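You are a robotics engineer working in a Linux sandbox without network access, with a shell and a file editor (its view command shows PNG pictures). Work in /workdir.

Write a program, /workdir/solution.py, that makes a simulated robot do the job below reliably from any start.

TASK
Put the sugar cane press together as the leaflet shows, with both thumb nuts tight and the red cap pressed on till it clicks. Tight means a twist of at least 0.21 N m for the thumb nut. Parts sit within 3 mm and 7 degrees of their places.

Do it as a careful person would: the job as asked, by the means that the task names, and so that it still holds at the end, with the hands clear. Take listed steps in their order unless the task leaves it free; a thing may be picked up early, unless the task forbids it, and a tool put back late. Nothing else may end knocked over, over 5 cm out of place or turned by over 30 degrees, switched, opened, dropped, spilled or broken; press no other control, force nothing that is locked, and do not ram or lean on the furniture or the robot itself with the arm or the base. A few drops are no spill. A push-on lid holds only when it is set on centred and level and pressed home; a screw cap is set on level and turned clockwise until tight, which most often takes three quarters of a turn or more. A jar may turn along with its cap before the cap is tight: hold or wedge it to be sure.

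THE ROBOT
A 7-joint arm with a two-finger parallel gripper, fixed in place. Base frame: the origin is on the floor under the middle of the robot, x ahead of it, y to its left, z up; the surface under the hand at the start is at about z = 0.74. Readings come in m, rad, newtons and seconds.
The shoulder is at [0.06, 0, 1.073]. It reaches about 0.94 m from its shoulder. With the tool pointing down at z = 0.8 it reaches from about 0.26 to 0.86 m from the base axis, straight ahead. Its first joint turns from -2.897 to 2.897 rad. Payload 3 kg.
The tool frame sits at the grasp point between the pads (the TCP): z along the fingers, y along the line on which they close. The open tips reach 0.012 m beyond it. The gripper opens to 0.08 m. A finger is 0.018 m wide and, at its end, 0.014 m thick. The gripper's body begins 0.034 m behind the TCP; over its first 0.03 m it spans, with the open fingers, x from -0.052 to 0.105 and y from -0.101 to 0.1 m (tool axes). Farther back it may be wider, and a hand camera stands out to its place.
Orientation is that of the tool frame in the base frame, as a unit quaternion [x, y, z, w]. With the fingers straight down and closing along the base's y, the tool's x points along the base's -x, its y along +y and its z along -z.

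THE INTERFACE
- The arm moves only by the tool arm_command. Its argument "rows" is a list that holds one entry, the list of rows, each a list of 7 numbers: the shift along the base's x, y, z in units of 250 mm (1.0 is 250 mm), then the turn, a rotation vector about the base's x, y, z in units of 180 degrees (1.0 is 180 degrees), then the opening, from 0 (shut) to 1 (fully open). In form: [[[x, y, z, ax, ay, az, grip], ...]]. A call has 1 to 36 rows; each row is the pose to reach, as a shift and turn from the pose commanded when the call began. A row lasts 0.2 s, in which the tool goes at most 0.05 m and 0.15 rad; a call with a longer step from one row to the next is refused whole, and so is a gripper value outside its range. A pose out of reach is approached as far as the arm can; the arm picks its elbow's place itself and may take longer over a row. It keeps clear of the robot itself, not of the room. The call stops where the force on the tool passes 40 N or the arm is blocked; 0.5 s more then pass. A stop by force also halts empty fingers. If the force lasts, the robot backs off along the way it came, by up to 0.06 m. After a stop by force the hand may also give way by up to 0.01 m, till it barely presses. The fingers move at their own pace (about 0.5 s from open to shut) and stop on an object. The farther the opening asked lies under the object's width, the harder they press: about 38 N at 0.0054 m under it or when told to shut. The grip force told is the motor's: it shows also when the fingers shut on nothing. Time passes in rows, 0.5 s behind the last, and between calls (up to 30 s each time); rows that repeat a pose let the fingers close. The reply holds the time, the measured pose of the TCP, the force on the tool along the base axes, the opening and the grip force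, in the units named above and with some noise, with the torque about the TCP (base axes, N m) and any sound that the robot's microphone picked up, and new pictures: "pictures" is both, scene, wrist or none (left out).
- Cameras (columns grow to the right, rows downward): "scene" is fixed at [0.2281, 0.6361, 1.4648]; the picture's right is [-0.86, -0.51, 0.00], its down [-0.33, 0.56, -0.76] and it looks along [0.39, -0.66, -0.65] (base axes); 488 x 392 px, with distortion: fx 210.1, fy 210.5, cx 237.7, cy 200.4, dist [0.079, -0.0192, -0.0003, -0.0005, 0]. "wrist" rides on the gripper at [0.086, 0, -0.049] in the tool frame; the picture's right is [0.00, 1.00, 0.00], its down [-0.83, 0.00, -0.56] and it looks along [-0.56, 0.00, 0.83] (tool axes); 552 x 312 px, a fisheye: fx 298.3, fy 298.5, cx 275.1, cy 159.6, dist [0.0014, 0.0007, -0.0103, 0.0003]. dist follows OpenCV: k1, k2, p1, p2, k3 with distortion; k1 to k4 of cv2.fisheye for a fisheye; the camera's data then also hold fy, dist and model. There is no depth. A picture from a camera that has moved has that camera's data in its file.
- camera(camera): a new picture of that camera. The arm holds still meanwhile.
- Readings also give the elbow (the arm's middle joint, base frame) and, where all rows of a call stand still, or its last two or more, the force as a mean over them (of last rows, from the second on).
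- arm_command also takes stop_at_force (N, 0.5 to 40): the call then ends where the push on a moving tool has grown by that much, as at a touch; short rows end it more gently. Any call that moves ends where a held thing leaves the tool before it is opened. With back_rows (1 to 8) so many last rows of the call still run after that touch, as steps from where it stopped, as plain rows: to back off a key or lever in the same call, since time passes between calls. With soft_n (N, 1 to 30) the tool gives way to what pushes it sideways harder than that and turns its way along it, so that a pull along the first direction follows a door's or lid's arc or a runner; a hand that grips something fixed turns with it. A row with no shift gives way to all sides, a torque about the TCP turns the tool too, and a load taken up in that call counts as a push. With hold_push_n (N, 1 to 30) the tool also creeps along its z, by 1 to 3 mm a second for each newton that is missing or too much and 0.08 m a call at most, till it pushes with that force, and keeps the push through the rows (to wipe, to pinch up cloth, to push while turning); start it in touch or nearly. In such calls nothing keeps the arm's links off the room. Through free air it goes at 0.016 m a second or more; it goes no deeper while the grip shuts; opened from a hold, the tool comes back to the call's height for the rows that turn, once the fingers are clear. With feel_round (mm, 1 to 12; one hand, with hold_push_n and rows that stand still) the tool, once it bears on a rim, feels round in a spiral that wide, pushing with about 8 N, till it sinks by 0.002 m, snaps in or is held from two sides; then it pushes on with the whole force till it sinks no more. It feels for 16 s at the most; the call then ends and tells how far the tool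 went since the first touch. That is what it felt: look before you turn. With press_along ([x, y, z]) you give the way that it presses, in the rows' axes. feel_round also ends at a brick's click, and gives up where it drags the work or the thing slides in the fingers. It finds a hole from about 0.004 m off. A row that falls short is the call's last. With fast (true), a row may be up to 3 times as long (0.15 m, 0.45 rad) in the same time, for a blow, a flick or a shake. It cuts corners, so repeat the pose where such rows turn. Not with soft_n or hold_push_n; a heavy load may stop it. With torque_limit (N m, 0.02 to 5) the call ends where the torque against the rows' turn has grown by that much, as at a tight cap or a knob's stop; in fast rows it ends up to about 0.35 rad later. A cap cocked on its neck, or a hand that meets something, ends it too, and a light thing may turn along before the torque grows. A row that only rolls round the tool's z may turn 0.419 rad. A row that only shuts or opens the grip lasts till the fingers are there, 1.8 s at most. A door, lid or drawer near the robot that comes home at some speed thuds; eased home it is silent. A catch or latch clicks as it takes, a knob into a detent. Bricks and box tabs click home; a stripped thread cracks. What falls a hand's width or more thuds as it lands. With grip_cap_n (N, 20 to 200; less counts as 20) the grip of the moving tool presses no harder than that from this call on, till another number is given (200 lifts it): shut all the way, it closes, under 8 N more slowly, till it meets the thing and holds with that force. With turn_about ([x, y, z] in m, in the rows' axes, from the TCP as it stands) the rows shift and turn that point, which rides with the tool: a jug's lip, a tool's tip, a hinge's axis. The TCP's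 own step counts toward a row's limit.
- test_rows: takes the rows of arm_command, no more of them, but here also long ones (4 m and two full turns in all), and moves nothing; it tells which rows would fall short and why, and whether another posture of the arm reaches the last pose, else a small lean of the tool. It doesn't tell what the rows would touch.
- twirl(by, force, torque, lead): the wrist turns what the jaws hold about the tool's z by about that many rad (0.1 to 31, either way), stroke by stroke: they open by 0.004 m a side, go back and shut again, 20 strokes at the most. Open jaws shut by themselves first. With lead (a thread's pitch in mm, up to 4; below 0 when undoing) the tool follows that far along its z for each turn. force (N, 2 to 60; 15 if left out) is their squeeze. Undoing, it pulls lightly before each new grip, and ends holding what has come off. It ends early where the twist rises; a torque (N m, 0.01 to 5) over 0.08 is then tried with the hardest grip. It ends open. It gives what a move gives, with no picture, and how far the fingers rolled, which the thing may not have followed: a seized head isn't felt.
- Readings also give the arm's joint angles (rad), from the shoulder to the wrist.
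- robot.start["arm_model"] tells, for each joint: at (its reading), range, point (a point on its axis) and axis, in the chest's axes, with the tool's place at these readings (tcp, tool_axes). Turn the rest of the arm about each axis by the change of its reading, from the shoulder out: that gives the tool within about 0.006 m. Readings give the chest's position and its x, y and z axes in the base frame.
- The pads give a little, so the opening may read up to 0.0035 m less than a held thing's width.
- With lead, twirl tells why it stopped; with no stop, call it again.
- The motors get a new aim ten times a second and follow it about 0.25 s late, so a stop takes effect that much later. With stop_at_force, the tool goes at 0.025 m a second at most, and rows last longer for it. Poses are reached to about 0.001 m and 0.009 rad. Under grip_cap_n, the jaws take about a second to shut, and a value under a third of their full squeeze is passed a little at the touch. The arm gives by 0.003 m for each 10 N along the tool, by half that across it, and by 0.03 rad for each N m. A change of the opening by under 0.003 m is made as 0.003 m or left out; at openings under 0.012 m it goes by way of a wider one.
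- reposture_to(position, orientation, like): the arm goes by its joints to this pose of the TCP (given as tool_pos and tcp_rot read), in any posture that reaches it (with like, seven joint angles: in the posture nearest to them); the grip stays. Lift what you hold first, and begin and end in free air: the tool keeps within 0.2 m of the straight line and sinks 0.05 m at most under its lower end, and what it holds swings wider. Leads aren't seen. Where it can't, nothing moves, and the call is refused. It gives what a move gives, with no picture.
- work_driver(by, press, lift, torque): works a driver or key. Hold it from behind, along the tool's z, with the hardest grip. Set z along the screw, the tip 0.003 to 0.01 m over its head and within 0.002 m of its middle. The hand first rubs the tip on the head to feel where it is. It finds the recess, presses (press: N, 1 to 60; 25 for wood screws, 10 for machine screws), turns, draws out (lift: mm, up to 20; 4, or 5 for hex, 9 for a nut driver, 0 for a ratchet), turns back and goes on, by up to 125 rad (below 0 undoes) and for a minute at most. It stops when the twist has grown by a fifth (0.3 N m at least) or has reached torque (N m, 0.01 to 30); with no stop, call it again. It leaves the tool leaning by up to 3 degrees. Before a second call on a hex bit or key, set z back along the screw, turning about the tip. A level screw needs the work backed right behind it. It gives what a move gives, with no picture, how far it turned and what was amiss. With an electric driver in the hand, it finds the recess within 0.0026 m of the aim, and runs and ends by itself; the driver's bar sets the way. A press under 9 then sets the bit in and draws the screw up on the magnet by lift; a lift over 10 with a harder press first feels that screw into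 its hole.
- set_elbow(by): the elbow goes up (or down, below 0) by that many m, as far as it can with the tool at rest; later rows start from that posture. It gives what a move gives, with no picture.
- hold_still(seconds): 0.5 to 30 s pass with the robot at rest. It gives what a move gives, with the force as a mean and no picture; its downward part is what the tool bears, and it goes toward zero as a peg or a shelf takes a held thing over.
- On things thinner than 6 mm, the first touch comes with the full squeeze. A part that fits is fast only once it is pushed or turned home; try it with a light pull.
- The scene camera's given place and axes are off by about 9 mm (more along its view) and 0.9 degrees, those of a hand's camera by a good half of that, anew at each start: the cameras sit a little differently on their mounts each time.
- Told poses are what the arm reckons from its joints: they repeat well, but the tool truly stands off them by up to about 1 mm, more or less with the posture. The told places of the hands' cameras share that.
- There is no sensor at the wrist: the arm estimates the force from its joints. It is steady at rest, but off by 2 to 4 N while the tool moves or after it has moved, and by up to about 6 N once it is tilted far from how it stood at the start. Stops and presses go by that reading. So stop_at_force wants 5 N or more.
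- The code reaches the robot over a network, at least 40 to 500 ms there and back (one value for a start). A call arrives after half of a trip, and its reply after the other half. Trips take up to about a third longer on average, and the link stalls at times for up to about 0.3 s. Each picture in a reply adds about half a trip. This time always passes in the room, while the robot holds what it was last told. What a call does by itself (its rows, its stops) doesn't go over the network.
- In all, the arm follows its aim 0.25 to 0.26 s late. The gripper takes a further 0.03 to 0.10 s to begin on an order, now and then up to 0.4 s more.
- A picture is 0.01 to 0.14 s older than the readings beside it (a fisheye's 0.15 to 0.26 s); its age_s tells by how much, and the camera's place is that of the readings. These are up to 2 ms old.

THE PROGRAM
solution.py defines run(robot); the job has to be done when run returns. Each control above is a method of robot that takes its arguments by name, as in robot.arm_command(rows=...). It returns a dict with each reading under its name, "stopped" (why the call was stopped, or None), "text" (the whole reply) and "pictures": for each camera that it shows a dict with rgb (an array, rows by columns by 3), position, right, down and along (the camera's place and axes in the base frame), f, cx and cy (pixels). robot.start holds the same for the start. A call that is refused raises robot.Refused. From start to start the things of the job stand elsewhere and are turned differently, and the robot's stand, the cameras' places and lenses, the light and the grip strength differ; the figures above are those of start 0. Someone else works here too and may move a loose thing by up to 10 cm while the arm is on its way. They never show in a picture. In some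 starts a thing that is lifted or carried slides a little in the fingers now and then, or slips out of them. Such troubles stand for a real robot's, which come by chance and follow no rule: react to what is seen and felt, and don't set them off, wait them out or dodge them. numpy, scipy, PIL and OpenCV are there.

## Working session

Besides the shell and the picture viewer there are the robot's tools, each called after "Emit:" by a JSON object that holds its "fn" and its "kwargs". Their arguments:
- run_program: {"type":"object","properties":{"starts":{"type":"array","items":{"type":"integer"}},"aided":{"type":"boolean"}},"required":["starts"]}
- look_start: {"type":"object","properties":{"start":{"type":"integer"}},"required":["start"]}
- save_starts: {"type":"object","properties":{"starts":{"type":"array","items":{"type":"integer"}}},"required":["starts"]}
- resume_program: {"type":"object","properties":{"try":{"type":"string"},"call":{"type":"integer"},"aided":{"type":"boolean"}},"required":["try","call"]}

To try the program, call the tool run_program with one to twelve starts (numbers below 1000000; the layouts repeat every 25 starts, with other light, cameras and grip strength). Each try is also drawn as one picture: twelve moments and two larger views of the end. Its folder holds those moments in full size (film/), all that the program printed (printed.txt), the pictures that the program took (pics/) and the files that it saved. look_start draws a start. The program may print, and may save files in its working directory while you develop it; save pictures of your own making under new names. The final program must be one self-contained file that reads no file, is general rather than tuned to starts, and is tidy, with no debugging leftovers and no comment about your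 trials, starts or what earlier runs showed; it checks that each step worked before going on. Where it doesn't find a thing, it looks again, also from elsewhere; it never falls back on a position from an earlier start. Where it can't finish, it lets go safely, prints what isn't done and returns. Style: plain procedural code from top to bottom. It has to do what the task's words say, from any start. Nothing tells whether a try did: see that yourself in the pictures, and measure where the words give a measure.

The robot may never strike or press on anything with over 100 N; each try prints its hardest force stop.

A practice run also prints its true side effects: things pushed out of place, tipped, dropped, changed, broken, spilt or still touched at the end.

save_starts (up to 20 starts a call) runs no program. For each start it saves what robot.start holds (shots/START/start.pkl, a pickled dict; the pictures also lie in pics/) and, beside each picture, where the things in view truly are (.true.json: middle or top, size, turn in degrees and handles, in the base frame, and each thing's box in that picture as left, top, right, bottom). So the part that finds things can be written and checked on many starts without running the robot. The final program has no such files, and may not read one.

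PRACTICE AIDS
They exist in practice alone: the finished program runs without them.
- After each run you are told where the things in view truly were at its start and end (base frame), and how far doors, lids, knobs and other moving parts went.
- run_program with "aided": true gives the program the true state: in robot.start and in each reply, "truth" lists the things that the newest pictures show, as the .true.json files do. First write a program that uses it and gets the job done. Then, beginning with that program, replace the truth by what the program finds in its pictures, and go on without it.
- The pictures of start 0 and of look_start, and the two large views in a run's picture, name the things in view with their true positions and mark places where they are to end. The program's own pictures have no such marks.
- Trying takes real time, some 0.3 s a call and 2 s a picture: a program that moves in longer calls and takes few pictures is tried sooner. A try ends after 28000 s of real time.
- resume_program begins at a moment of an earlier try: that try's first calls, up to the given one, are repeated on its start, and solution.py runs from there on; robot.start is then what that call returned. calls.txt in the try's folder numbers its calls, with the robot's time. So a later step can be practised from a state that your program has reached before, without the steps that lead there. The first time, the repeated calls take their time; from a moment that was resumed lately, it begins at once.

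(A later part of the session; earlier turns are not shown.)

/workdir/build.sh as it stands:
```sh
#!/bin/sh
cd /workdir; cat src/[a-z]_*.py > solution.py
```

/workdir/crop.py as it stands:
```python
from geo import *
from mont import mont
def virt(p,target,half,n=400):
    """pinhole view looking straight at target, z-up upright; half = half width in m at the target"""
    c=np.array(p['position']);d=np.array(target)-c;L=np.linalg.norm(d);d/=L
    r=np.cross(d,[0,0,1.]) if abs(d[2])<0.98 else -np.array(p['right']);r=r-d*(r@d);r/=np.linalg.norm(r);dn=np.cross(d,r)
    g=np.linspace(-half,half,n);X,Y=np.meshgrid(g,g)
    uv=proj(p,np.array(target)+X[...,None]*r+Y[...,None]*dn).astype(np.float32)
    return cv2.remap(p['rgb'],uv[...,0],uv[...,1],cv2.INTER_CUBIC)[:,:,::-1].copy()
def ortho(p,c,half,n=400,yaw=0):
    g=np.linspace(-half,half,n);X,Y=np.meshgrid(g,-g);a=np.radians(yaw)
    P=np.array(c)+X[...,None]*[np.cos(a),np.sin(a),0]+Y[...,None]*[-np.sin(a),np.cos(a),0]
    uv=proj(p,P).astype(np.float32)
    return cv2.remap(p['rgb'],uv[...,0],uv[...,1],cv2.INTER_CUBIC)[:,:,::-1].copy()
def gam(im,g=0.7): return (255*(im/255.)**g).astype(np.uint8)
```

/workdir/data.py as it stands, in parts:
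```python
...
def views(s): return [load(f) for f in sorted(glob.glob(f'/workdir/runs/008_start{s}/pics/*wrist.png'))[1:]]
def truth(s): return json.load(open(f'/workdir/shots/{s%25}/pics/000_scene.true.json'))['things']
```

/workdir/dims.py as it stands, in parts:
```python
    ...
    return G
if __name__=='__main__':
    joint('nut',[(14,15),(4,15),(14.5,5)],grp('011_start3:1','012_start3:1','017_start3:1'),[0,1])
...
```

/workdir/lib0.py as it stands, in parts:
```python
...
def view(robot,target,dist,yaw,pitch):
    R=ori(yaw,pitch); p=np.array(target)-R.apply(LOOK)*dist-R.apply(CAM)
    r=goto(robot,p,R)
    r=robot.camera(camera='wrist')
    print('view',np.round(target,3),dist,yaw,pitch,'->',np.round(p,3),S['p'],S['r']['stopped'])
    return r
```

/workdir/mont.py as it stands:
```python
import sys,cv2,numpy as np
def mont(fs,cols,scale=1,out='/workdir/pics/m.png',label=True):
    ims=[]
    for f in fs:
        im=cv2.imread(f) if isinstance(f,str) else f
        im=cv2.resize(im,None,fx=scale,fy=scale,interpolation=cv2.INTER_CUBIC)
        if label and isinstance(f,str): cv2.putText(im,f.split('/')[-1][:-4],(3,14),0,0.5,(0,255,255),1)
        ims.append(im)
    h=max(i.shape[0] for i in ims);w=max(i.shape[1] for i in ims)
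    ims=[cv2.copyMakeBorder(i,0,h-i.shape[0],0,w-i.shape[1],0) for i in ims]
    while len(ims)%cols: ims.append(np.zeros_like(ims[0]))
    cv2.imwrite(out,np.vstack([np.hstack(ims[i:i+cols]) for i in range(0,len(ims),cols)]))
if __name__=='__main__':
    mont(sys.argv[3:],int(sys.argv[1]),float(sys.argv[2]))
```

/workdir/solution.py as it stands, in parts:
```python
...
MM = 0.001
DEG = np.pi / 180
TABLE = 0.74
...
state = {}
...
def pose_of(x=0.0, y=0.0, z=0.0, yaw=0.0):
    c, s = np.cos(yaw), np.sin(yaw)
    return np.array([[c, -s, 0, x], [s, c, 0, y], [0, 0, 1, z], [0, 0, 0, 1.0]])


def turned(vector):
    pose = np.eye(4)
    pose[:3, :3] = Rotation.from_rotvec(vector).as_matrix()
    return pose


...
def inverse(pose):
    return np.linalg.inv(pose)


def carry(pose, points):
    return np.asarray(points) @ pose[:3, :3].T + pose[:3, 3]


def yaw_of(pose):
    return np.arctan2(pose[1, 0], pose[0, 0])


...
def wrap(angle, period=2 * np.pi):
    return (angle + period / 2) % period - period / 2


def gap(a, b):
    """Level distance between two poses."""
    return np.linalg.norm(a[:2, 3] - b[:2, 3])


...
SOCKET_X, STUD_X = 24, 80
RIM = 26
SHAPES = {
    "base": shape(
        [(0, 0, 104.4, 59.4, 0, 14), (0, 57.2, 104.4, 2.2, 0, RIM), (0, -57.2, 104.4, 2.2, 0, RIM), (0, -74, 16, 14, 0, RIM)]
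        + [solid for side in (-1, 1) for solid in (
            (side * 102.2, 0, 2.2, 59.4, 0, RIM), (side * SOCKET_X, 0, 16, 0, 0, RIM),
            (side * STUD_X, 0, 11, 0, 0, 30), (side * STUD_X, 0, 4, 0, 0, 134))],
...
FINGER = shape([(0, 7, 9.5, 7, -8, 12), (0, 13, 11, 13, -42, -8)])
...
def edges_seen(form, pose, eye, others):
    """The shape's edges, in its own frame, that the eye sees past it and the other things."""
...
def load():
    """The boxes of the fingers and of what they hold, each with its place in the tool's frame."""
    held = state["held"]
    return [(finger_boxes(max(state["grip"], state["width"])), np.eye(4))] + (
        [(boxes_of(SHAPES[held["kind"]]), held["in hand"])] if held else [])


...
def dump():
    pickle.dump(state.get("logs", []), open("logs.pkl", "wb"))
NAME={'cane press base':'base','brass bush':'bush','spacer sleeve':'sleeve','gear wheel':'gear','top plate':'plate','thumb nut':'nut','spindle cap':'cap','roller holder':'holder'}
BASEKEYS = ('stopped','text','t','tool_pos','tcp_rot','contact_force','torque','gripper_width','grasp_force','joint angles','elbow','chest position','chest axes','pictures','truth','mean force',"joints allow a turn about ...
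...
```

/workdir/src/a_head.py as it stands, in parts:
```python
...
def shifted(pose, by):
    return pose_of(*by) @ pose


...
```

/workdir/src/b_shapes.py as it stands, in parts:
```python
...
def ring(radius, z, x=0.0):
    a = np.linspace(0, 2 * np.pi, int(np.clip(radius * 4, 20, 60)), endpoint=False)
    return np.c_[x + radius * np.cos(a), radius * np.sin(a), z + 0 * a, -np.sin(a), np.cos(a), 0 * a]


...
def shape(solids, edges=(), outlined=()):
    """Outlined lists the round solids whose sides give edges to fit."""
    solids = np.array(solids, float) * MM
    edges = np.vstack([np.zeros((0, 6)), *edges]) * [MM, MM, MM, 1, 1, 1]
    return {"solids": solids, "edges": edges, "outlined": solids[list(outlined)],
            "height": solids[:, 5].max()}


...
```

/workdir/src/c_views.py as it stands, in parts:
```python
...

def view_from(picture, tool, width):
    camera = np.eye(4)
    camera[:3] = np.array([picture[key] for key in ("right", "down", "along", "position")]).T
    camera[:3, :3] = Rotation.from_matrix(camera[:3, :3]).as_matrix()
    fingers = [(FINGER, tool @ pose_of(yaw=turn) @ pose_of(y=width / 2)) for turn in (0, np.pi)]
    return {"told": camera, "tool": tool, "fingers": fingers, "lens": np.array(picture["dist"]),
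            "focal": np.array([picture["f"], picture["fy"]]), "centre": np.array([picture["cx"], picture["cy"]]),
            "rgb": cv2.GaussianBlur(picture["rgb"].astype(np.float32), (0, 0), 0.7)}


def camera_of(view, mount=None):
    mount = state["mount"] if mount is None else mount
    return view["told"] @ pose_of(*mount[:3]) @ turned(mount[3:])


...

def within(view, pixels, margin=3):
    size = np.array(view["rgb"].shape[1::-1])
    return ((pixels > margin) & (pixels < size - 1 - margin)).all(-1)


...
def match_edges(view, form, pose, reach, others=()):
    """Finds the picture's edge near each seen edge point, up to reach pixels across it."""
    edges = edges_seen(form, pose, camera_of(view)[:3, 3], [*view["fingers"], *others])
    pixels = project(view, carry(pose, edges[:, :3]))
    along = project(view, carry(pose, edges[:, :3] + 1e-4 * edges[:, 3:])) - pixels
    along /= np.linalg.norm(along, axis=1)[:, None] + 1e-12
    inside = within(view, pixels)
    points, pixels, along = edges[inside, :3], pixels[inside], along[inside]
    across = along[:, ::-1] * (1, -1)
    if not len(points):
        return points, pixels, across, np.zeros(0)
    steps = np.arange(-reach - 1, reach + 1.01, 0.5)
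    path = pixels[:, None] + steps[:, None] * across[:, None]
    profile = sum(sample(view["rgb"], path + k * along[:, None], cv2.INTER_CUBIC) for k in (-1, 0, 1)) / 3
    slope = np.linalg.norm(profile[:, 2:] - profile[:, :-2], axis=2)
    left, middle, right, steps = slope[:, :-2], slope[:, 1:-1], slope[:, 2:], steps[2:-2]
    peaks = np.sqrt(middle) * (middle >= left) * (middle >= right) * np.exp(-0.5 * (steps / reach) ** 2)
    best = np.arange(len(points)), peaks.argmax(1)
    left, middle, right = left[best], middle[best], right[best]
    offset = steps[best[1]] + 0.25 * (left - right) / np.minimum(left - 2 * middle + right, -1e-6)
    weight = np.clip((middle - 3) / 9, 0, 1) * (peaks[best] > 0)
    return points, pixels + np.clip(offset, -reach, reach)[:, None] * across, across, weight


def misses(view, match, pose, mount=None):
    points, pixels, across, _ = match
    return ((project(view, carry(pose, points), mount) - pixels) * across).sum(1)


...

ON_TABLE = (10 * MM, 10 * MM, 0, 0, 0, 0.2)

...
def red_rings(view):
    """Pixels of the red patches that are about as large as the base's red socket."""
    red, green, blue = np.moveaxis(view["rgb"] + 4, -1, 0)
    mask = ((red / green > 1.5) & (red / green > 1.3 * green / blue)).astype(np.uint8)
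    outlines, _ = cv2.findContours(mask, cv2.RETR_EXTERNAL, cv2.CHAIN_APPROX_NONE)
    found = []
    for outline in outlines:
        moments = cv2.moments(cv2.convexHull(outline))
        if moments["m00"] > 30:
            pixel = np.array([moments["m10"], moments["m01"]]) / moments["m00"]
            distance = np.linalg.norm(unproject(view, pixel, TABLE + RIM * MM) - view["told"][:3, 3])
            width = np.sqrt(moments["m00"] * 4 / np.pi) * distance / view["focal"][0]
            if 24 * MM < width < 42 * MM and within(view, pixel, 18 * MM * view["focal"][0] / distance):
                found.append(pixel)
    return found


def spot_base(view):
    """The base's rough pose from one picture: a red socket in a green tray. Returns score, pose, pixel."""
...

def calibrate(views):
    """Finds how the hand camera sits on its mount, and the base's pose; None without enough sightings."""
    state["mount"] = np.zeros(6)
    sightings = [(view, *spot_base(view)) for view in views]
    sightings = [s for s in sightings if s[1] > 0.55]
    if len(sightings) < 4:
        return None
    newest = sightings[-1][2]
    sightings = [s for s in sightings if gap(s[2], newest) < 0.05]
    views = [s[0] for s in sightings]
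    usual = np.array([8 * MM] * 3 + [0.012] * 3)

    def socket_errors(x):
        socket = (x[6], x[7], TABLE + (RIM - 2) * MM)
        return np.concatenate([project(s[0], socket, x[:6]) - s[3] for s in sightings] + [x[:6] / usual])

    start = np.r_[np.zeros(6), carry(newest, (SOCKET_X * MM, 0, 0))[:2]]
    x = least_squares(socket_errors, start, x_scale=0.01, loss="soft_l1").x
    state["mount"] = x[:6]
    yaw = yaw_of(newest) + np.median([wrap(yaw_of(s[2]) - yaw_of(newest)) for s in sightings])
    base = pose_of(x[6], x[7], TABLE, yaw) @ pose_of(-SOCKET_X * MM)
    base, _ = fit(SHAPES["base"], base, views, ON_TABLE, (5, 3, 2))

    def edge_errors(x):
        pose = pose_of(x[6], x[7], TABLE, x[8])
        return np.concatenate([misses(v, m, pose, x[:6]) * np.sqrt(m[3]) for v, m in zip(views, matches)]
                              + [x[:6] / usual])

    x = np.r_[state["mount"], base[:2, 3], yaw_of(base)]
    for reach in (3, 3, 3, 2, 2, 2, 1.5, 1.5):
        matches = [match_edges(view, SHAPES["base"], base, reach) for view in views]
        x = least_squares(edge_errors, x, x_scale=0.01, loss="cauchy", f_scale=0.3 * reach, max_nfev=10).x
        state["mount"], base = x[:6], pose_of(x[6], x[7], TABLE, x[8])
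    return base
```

View /workdir/pics/m.png

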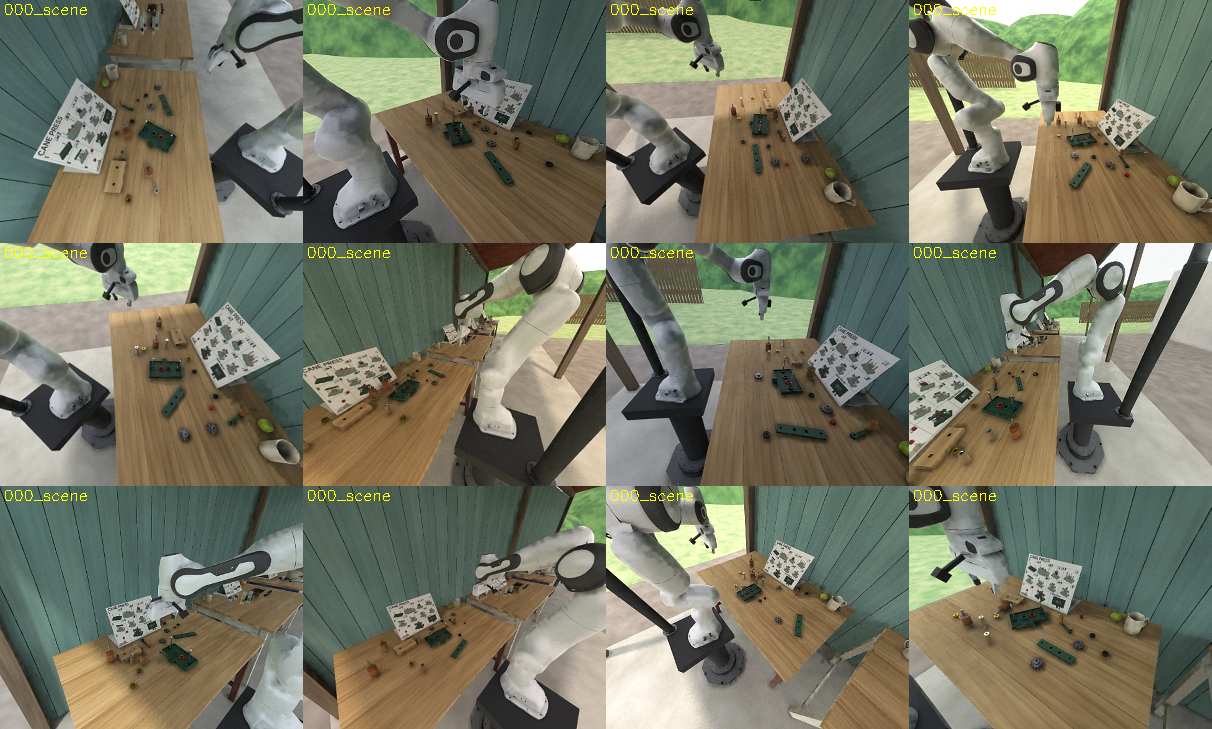

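```bash
cd /workdir && cp -r src src_v1 && python3 - <<'EOF'
import re
p='src/c_views.py';s=open(p).read()
a=s.index('def view_from');b=s.index('def within(')
s=s[:a]+'''def camera_told(picture):
    camera = np.eye(4)
    camera[:3] = np.array([picture[key] for key in ("right", "down", "along", "position")]).T
    camera[:3, :3] = Rotation.from_matrix(camera[:3, :3]).as_matrix()
    return camera


def mounted(view, mount):
    """The view with its camera placed by the tool's pose, which is told more finely than the camera's."""
    camera = view["tool"] @ state["camera"] @ pose_of(*mount[:3]) @ turned(mount[3:])
    return {**view, "camera": camera, "back": inverse(camera)}


def view_from(picture, tool, width):
    fingers = [(FINGER, tool @ pose_of(yaw=turn) @ pose_of(y=width / 2)) for turn in (0, np.pi)]
    return mounted({"tool": tool, "fingers": fingers, "lens": np.array(picture["dist"]),
                    "focal": np.array([picture["f"], picture["fy"]]),
                    "centre": np.array([picture["cx"], picture["cy"]]),
                    "rgb": cv2.GaussianBlur(picture["rgb"].astype(np.float32), (0, 0), 0.7)}, state["mount"])


def project(view, points):
    local = carry(view["back"], points)
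    radius = np.hypot(local[..., 0], local[..., 1]) + 1e-12
    angle = np.minimum(np.arctan2(radius, local[..., 2]), 1.3)
    bent = angle * np.polyval([*view["lens"][3::-1], 1], angle ** 2)
    return local[..., :2] * (bent / radius)[..., None] * view["focal"] + view["centre"]


def unproject(view, pixel, z):
    """The point at height z that shows at the pixel."""
    flat = (np.asarray(pixel) - view["centre"]) / view["focal"]
    bent = angle = np.linalg.norm(flat) + 1e-12
    for _ in range(5):
        angle = bent / np.polyval([*view["lens"][3::-1], 1], angle ** 2)
    camera = view["camera"]
    ray = camera[:3, :3] @ np.r_[flat / bent * np.sin(angle), np.cos(angle)]
    return camera[:3, 3] + ray * (z - camera[2, 3]) / min(ray[2], -1e-3)


def distance_to(view, point):
    return np.linalg.norm(point - view["camera"][:3, 3])


'''+s[b:]
s=s.replace('camera_of(view)[:3, 3]','view["camera"][:3, 3]')
a=s.index('def misses');b=s.index('ON_TABLE =')
s=s[:a]+'''def misses(view, match, pose):
    points, pixels, across, _ = match
    return ((project(view, carry(pose, points)) - pixels) * across).sum(1)


def edge_errors(views, matches, pose, reach):
    """The edges' misses in pixels, damped so that stray edges count little."""
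    miss = np.concatenate([misses(view, match, pose) for view, match in zip(views, matches)]) / (0.3 * reach)
    weight = np.concatenate([match[3] for match in matches])
    return 0.3 * reach * np.sign(miss) * np.sqrt(weight * np.log1p(miss ** 2))


def fit(form, pose, views, slack, reaches=(4, 2.5, 1.5, 1.5), others=(), pivot=np.eye(4)):
    """Refines a pose on the pictures' edges; returns it with the share of edges that agree.

    Slack tells how far the pose may be off along and about the axes of the pivot, which is
    given in the shape's frame; 0 holds an axis fixed.
    """
    slack = np.array(slack, float)
    free = np.flatnonzero(slack)

    def moved(values):
        step = np.zeros(6)
        step[free] = values * slack[free]
        return pose @ pivot @ pose_of(*step[:3]) @ turned(step[3:]) @ inverse(pivot)

    values = np.zeros(len(free))
    for reach in reaches:
        matches = [match_edges(view, form, moved(values), reach, others) for view in views]
        values = least_squares(lambda x: np.r_[edge_errors(views, matches, moved(x), reach), x], values, max_nfev=4).x
    pose = moved(values)
    agree = np.concatenate([m[3] * (np.abs(misses(v, m, pose)) < 0.8) for v, m in zip(views, matches)])
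    return pose, agree.sum() / (len(agree) + 10)


'''+s[b:]
s=s.replace('distance = np.linalg.norm(unproject(view, pixel, TABLE + RIM * MM) - view["told"][:3, 3])','distance = distance_to(view, unproject(view, pixel, TABLE + RIM * MM))')
a=s.index('def calibrate')
s=s[:a]+'''def calibrate(views):
    """Finds how the hand camera sits on its mount, and the base's pose; None without enough sightings."""
    sightings = [(view, *spot_base(view)) for view in views]
    sightings = [s for s in sightings if s[1] > 0.55]
    sightings = [s for s in sightings if gap(s[2], sightings[-1][2]) < 0.04]
    if len(sightings) < 4:
        return None
    views, newest = [s[0] for s in sightings], sightings[-1][2]
    usual = np.array([8 * MM] * 3 + [0.012] * 3)

    def socket_errors(x):
        socket = (x[6], x[7], TABLE + (RIM - 2) * MM)
        return np.concatenate([project(mounted(s[0], x[:6]), socket) - s[3] for s in sightings] + [x[:6] / usual])

    def base_errors(x):
        trial = [mounted(view, x[:6]) for view in views]
        return np.r_[edge_errors(trial, matches, pose_of(x[6], x[7], TABLE, x[8]), reach), x[:6] / usual]

    x = np.r_[np.zeros(6), carry(newest, (SOCKET_X * MM, 0, 0))[:2]]
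    x = least_squares(socket_errors, x, x_scale=0.01, loss="soft_l1").x
    yaw = yaw_of(newest) + np.median([wrap(yaw_of(s[2]) - yaw_of(newest)) for s in sightings])
    base = pose_of(x[6], x[7], TABLE, yaw) @ pose_of(-SOCKET_X * MM)
    base, _ = fit(SHAPES["base"], base, [mounted(view, x[:6]) for view in views], ON_TABLE, (5, 3, 2))
    x = np.r_[x[:6], base[:2, 3], yaw_of(base)]
    for reach in (3, 3, 3, 2, 2, 2, 1.5, 1.5):
        matches = [match_edges(mounted(view, x[:6]), SHAPES["base"], base, reach) for view in views]
        x = least_squares(base_errors, x, x_scale=0.01, max_nfev=10).x
        base = pose_of(x[6], x[7], TABLE, x[8])
    state["mount"] = x[:6]
    return base
'''
open(p,'w').write(s)
EOF
cat > off.py <<'EOF'
import sys,time,pickle,json,glob
import solution as s
from solution import *
from mont import mont
from crop import gam
np.set_printoptions(suppress=True,precision=2,linewidth=160)
CAMT=np.eye(4);CAMT[:3]=np.array([[0,1,0],[-0.8269,0,-0.5623],[-0.5623,0,0.8269],[0.086,0,-0.049]]).T
CAMT[:3,:3]=Rotation.from_matrix(CAMT[:3,:3]).as_matrix()
state.update(camera=CAMT,mount=np.zeros(6),shoulder=np.array([.06,0,1.073]),held=None,things=[],grip=.08,width=.08)
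def mkview(p,width=0.08): return view_from(p,camera_told(p)@inverse(CAMT),width)
NAME={'cane press base':'base','brass bush':'bush','spacer sleeve':'sleeve','gear wheel':'gear','top plate':'plate','thumb nut':'nut','spindle cap':'cap','roller holder':'holder','cane press leaflet':'leaflet'}
def tpose(t):
    k=NAME.get(t['name'],t['name']);y=t['yaw']*DEG;P=pose_of(*t['centre'][:2],TABLE,y)
    if k=='base': P=P@pose_of(y=.014)
    if k=='crank': P=P@pose_of(-.041)
    if t['tilt']: k='lying '+k
    return k,P
def truth(s): return json.load(open(f'/workdir/shots/{s%25}/pics/000_scene.true.json'))['things']
def logs(run): return pickle.load(open(f'runs/{run}/logs.pkl','rb'))
def vw(w):
    w=dict(w);w['rgb']=w['rgb'].astype(np.float32);w['fingers']=[(FINGER,w['tool']@pose_of(yaw=t)@pose_of(y=w['width']/2)) for t in(0,np.pi)]
    return w if 'back' in w else mounted(w,state['mount'])
def draw(v,items,scale=3,half=None,others=(),at=None):
    im=cv2.resize(gam(np.clip(v['rgb'],0,255).astype(np.uint8))[:,:,::-1],None,fx=scale,fy=scale,interpolation=cv2.INTER_CUBIC);allp=[]
    for form,pose in items:
        e=edges_seen(form,pose,v['camera'][:3,3],[*v['fingers'],*others]);u=project(v,carry(pose,e[:,:3]));allp.append(u)
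        for q in u: cv2.circle(im,tuple(np.round((q+.5)*scale-.5).astype(int)),0,(0,255,255),1)
    if half:
        u=np.vstack(allp) if at is None else project(v,at)[None];c=(u.min(0)+u.max(0))/2*scale if len(u) else np.array([0.,0]);im=cv2.getRectSubPix(im,(2*half,2*half),tuple(map(float,c)))
    return im
EOF
cat > lv.py <<'EOF'
# usage: lv.py rundir cols scale half n1 n2r n3.k ...   (half=0: whole picture; r: no overlay)
from off import *
if __name__=='__main__':
    L=logs(sys.argv[1]);ims=[];half=int(sys.argv[4])
    for n in sys.argv[5:]:
        raw=n.endswith('r');n=n.rstrip('r');k=-1
        if '.' in n: n,k=n.split('.');k=int(k)
        l=[x for x in L if x['n']==int(n)][0];state['mount']=l['mount'];v=vw(l['views'][k]);sc=float(sys.argv[3])
        items=[(SHAPES[l['kind']],l['pose'])] if l['kind'] in SHAPES else []
        im=draw(v,[] if raw else items,sc,half,at=carry(l['pose'],(0,0,SHAPES[l['kind']]['height']/2)))
        cv2.putText(im,f"{l['n']} {l['tag']}",(3,14),0,.5,(255,255,255));ims.append(im)
    mont(ims,int(sys.argv[2]),1)
EOF
./build.sh; cat > t4.py <<'EOF'
from off import *
out={}
for run in ('018_start3','019_start1','019_start2','019_start6'):
    L=logs(run);state['mount']=np.zeros(6);V=[vw(w) for w in L[0]['views']];t=time.time()
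    B=calibrate(V);V=[mounted(v,state['mount']) for v in V];T=[tpose(t)[1] for t in truth(int(run.split('start')[1])) if 'base' in t['name']][0]
    print(run,state['mount']*1e3,L[0]['mount']*1e3,(B-T)[:2,3]*1e3,wrap(yaw_of(B)-yaw_of(T))/DEG,fit(SHAPES['base'],B,V[-4:],ON_TABLE)[1],time.time()-t)
    print(np.array([(fit(SHAPES['base'],B,[v],ON_TABLE)[0]-B)[:2,3]*1e3 for v in V[-4:]]).ravel())
    out[run]=(state['mount'],B)
pickle.dump(out,open('cal2.pkl','wb'))
EOF
python3 t4.py; cat dims.py
```

```text
018_start3 [-2.86 -2.45  0.45 -9.32 -4.6   1.58] [-2.59 -2.6   0.37 -9.48 -5.27  1.6 ] [-0.67  0.22] 0.013176979678868057 0.8149339 1.9640378952026367
[-0.03  0.12 -0.14 -0.1   0.02  0.12  0.15 -0.1 ]
019_start1 [-2.7  -2.38 -5.65  0.9  -2.84 -0.55] [-2.82 -2.62 -5.36  0.5  -3.39  1.21] [-0.4   0.56] -0.16216911996178665 0.888846 1.49906325340271
[ 0.13  0.03 -0.11  0.16  0.08 -0.06  0.02  0.02]
019_start2 [ 2.6   1.61  2.88  4.38  6.48 -6.63] [ 2.64  1.81  3.13  5.35  5.71 -5.05] [-1.11  0.73] 0.507611346716706 0.8449073 2.173258066177368
[-0.06  0.13  0.13 -0.23 -0.1   0.27  0.14 -0.21]
019_start6 [ 0.02  1.38 -1.83 -1.81 -0.21 -1.37] [-0.48  1.43 -1.88 -1.41  0.73 -0.96] [ 0.47 -0.03] -0.3163607481170846 0.74605846 2.2686667442321777
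[-0.01  0.03  0.22  0.25 -0.21  0.    0.12 -0.14]
# joint fit of ring radii/heights over logged table views: dims.py kind "r,z,x r,z ..." run:n ...
from lv import *
def joint(kind,rings,groups,fixz=(),iters=(2.5,2,1.5,1.5)):
    solids=SHAPES[kind]['solids']/MM
    def form(r,z,x=0): f=shape(solids*1.0,[ring(r,z,x)]);return f
    P=[g[1] for g in groups];R=np.array([r[:2] for r in rings],float);X=[(r[2] if len(r)>2 else 0) for r in rings]
    for reach in iters:
        M=[]
        for gi,(views,_,mount) in enumerate(groups):
            state['mount']=mount
            for v in views:
                for ri,(r,z) in enumerate(R):
                    f=form(r,z,X[ri]);f['solids']=f['solids']-np.array([0,0,.6*MM,0,-.3*MM,.3*MM]);m=match_edges(v,f,P[gi],reach)
                    if len(m[0]): M.append((gi,v,ri,m,(m[0][:,:2]/MM-(X[ri],0))/r,mount))
        def err(x):
            d=x[:3*len(P)].reshape(-1,3);q=x[3*len(P):].reshape(-1,2);E=[]
            for gi,v,ri,m,u,mount in M:
                pts=np.c_[u*q[ri,0]+(X[ri],0),np.full(len(u),q[ri,1])]*MM
                E.append(misses(v,(pts,*m[1:]),shifted(P[gi],d[gi]*MM),mount)*np.sqrt(m[3]))
            return np.concatenate(E+[d[:,2]*1.0,np.array([(q[i,1]-rings[i][1])*30 for i in fixz]),(q-R).ravel()*.3])
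        x=least_squares(err,np.r_[np.zeros(3*len(P)),R.ravel()],loss='cauchy',f_scale=.3*reach).x
        P=[shifted(p,d*MM) for p,d in zip(P,x[:3*len(P)].reshape(-1,3))];R=x[3*len(P):].reshape(-1,2)
    print(kind,np.round(R,2).tolist(),'z',[round((p[2,3]-TABLE)*1000,2) for p in P],'w',[round(float(np.mean(np.concatenate([m[3][3] for m in M if m[2]==i]+[[0]]))),2) for i in range(len(R))])
def grp(*specs):
    G=[]
    for sp in specs:
        run,n=sp.split(':');l=[x for x in logs(run) if x['n']==int(n)][0];G.append(([vw(w) for w in l['views']],l['pose'],l['mount']))
    return G
if __name__=='__main__':
    joint('nut',[(14,15),(4,15),(14.5,5)],grp('011_start3:1','012_start3:1','017_start3:1'),[0,1])
    joint('bush',[(14,21),(6.9,21),(14,9),(9,0),(5.8,20)],grp('009_start3:2','009_start3:9'),[0])
    joint('sleeve',[(11,72),(5.8,72),(11,0),(4.5,71)],grp('009_start3:30','009_start3:37'),[0,1])
    joint('short roller',[(22.3,76),(21.3,76),(22.3,70),(22,22),(22,16),(5.5,93)],grp('009_start3:16'),[0])
    joint('drive roller',[(22.3,76),(21.3,76),(22.3,70),(22,22),(22,16),(5.5,93)],grp('009_start3:23'),[0])
```

```bash
cd /workdir && cat > dims.py <<'EOF'
from off import *
CAL=pickle.load(open('cal2.pkl','rb'))
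def groups(kind):
    G=[]
    for run,(mount,B) in CAL.items():
        state['mount']=mount;L=logs(run)
        for a,b in zip(L,L[1:]):
            if a['tag']==b['tag']=='located' and a['kind']==b['kind']==kind:
                G.append(([vw(a['views'][0]),vw(b['views'][0])],b['pose']))
    return G
def joint(kind,rings,G,fixz=(),iters=(2.5,2,1.5,1.2,1.2)):
    solids=SHAPES[kind]['solids']/MM
    P=[g[1].copy() for g in G];R=np.array([r[:2] for r in rings],float);X=[(r[2] if len(r)>2 else 0) for r in rings]
    for p in P:p[2,3]=TABLE
    for reach in iters:
        M=[]
        for gi,(views,_) in enumerate(G):
            for v in views:
                for ri,(r,z) in enumerate(R):
                    f=shape(solids,[ring(r,z,X[ri])]);f['solids']=f['solids']-np.array([0,0,.6*MM,0,-.3*MM,.3*MM]);m=match_edges(v,f,P[gi],reach)
                    if len(m[0]): M.append((gi,v,ri,m,(m[0][:,:2]/MM-(X[ri],0))/r))
        def err(x):
            d=x[:3*len(P)].reshape(-1,3);q=x[3*len(P):].reshape(-1,2);E=[]
            for gi,v,ri,m,u in M:
                pts=np.c_[u*q[ri,0]+(X[ri],0),np.full(len(u),q[ri,1])]*MM
                E.append(misses(v,(pts,*m[1:]),shifted(P[gi],d[gi]*MM))*np.sqrt(m[3]))
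            return np.concatenate(E+[d[:,2]*10.0,np.array([(q[i,1]-rings[i][1])*30 for i in fixz]),(q-R).ravel()*.3])
        x=least_squares(err,np.r_[np.zeros(3*len(P)),R.ravel()],loss='cauchy',f_scale=.3*reach,max_nfev=6).x
        P=[shifted(p,d*MM) for p,d in zip(P,x[:3*len(P)].reshape(-1,3))];R=x[3*len(P):].reshape(-1,2)
    print(kind,len(G),np.round(R,2).tolist(),'w',[round(float(np.mean(np.concatenate([m[3][3] for m in M if m[2]==i]+[[0]]))),2) for i in range(len(R))])
if __name__=='__main__':
    joint('nut',[(14,15),(4,15),(14.5,5)],groups('nut'))
    joint('bush',[(14,21),(7.3,21),(14,9),(8.5,0),(5.8,19.5)],groups('bush'))
    joint('sleeve',[(11,72),(5.8,72),(11,0),(4.5,71)],groups('sleeve'))
    for k in ('short roller','drive roller'): joint(k,[(22.4,76),(21.2,76),(22.3,70),(22,22),(22,16),(5.5,93)],groups(k))
    joint('cap',[(11,0),(10.4,16.4)],groups('cap'))
    joint('gear',[(12,24),(12,12)],groups('gear'))
    joint('crank',[(12,14),(12,0)],groups('crank'))
EOF
python3 dims.py; cat > m4.py <<'EOF'
from dims import *
ims=[]
for k in ('short roller','drive roller','gear','crank','cap','plate'):
    V,P=groups(k)[-1];P[2,3]=TABLE
    P,a=fit(SHAPES[k],P,V,ON_TABLE)
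    for v in V[1:]:
        sc={'plate':1,'crank':1.2,'cap':4,'gear':2.6}.get(k,2.6)
        ims.append(draw(v,[(SHAPES[k],P)],sc,215));print(k,a)
mont(ims,3,1)
EOF
python3 m4.py
```

```text
nut 2 [[13.84, 16.26], [4.03, 16.46], [13.71, 6.07]] w [0.74, 0.9, 0.48]
bush 8 [[13.97, 21.53], [7.44, 21.65], [13.91, 9.43], [13.82, 9.22], [5.8, 19.5]] w [0.88, 0.89, 0.79, 0.81, 0.0]
sleeve 5 [[11.09, 72.45], [5.49, 72.54], [11.19, 0.85], [4.5, 71.0]] w [1.0, 0.86, 0.51, 0.0]
short roller 3 [[22.05, 76.06], [21.07, 77.44], [21.7, 70.04], [22.59, 23.45], [22.76, 17.38], [6.12, 94.21]] w [0.87, 0.99, 0.73, 0.85, 0.73, 0.74]
drive roller 3 [[22.04, 77.94], [22.03, 77.95], [22.33, 72.6], [22.36, 23.33], [22.26, 17.55], [6.15, 94.26]] w [0.89, 0.9, 0.73, 0.73, 0.73, 0.89]
cap 1 [[10.77, -2.72], [10.26, 13.71]] w [0.85, 0.8]
gear 2 [[11.89, 24.08], [12.08, 12.78]] w [0.74, 0.42]
crank 1 [[11.77, 14.41], [11.38, -0.14]] w [0.57, 0.76]
short roller 0.6687615
drive roller 0.6423608
gear 0.6255011
crank 0.49492255
cap 0.63639754
plate 0.57962483
```

View /workdir/pics/m.png

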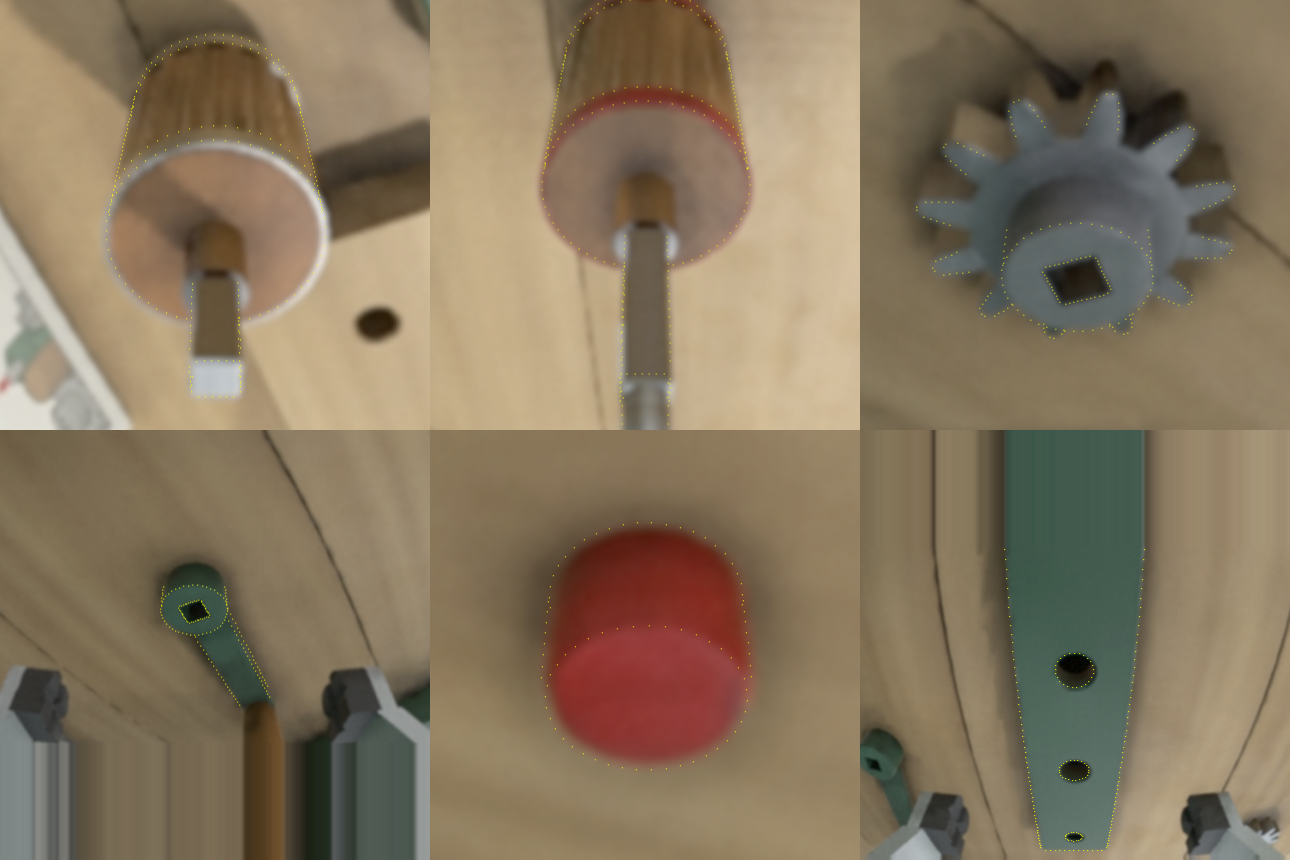

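```bash
cd /workdir && cat > m5.py <<'EOF'
from dims import *
state['mount']=CAL['018_start3'][0];L=logs('018_start3');V=[vw(w) for w in L[-1]['views']]
ims=[]
p=np.array([.502,.426,.751])
for v in V:
    if within(v,project(v,p),20): ims.append(draw(v,[],3,150,at=p))
ims=ims[:4]
for run,p in (('018_start3',(.75,.395,.766)),('019_start1',(.428,.704,.766))):
    state['mount']=CAL[run][0];V=[vw(w) for w in logs(run)[0]['views']];p=np.array(p)
    ims+=[draw(v,[(SHAPES['holder'],pose_of(*p[:2],TABLE,-np.pi/2 if 'start3' in run else -np.pi/4))],2,150,at=p) for v in V if within(v,project(v,p),20)][:4]
mont(ims,4,1)
EOF
python3 m5.py
```

```text
(no output)
```

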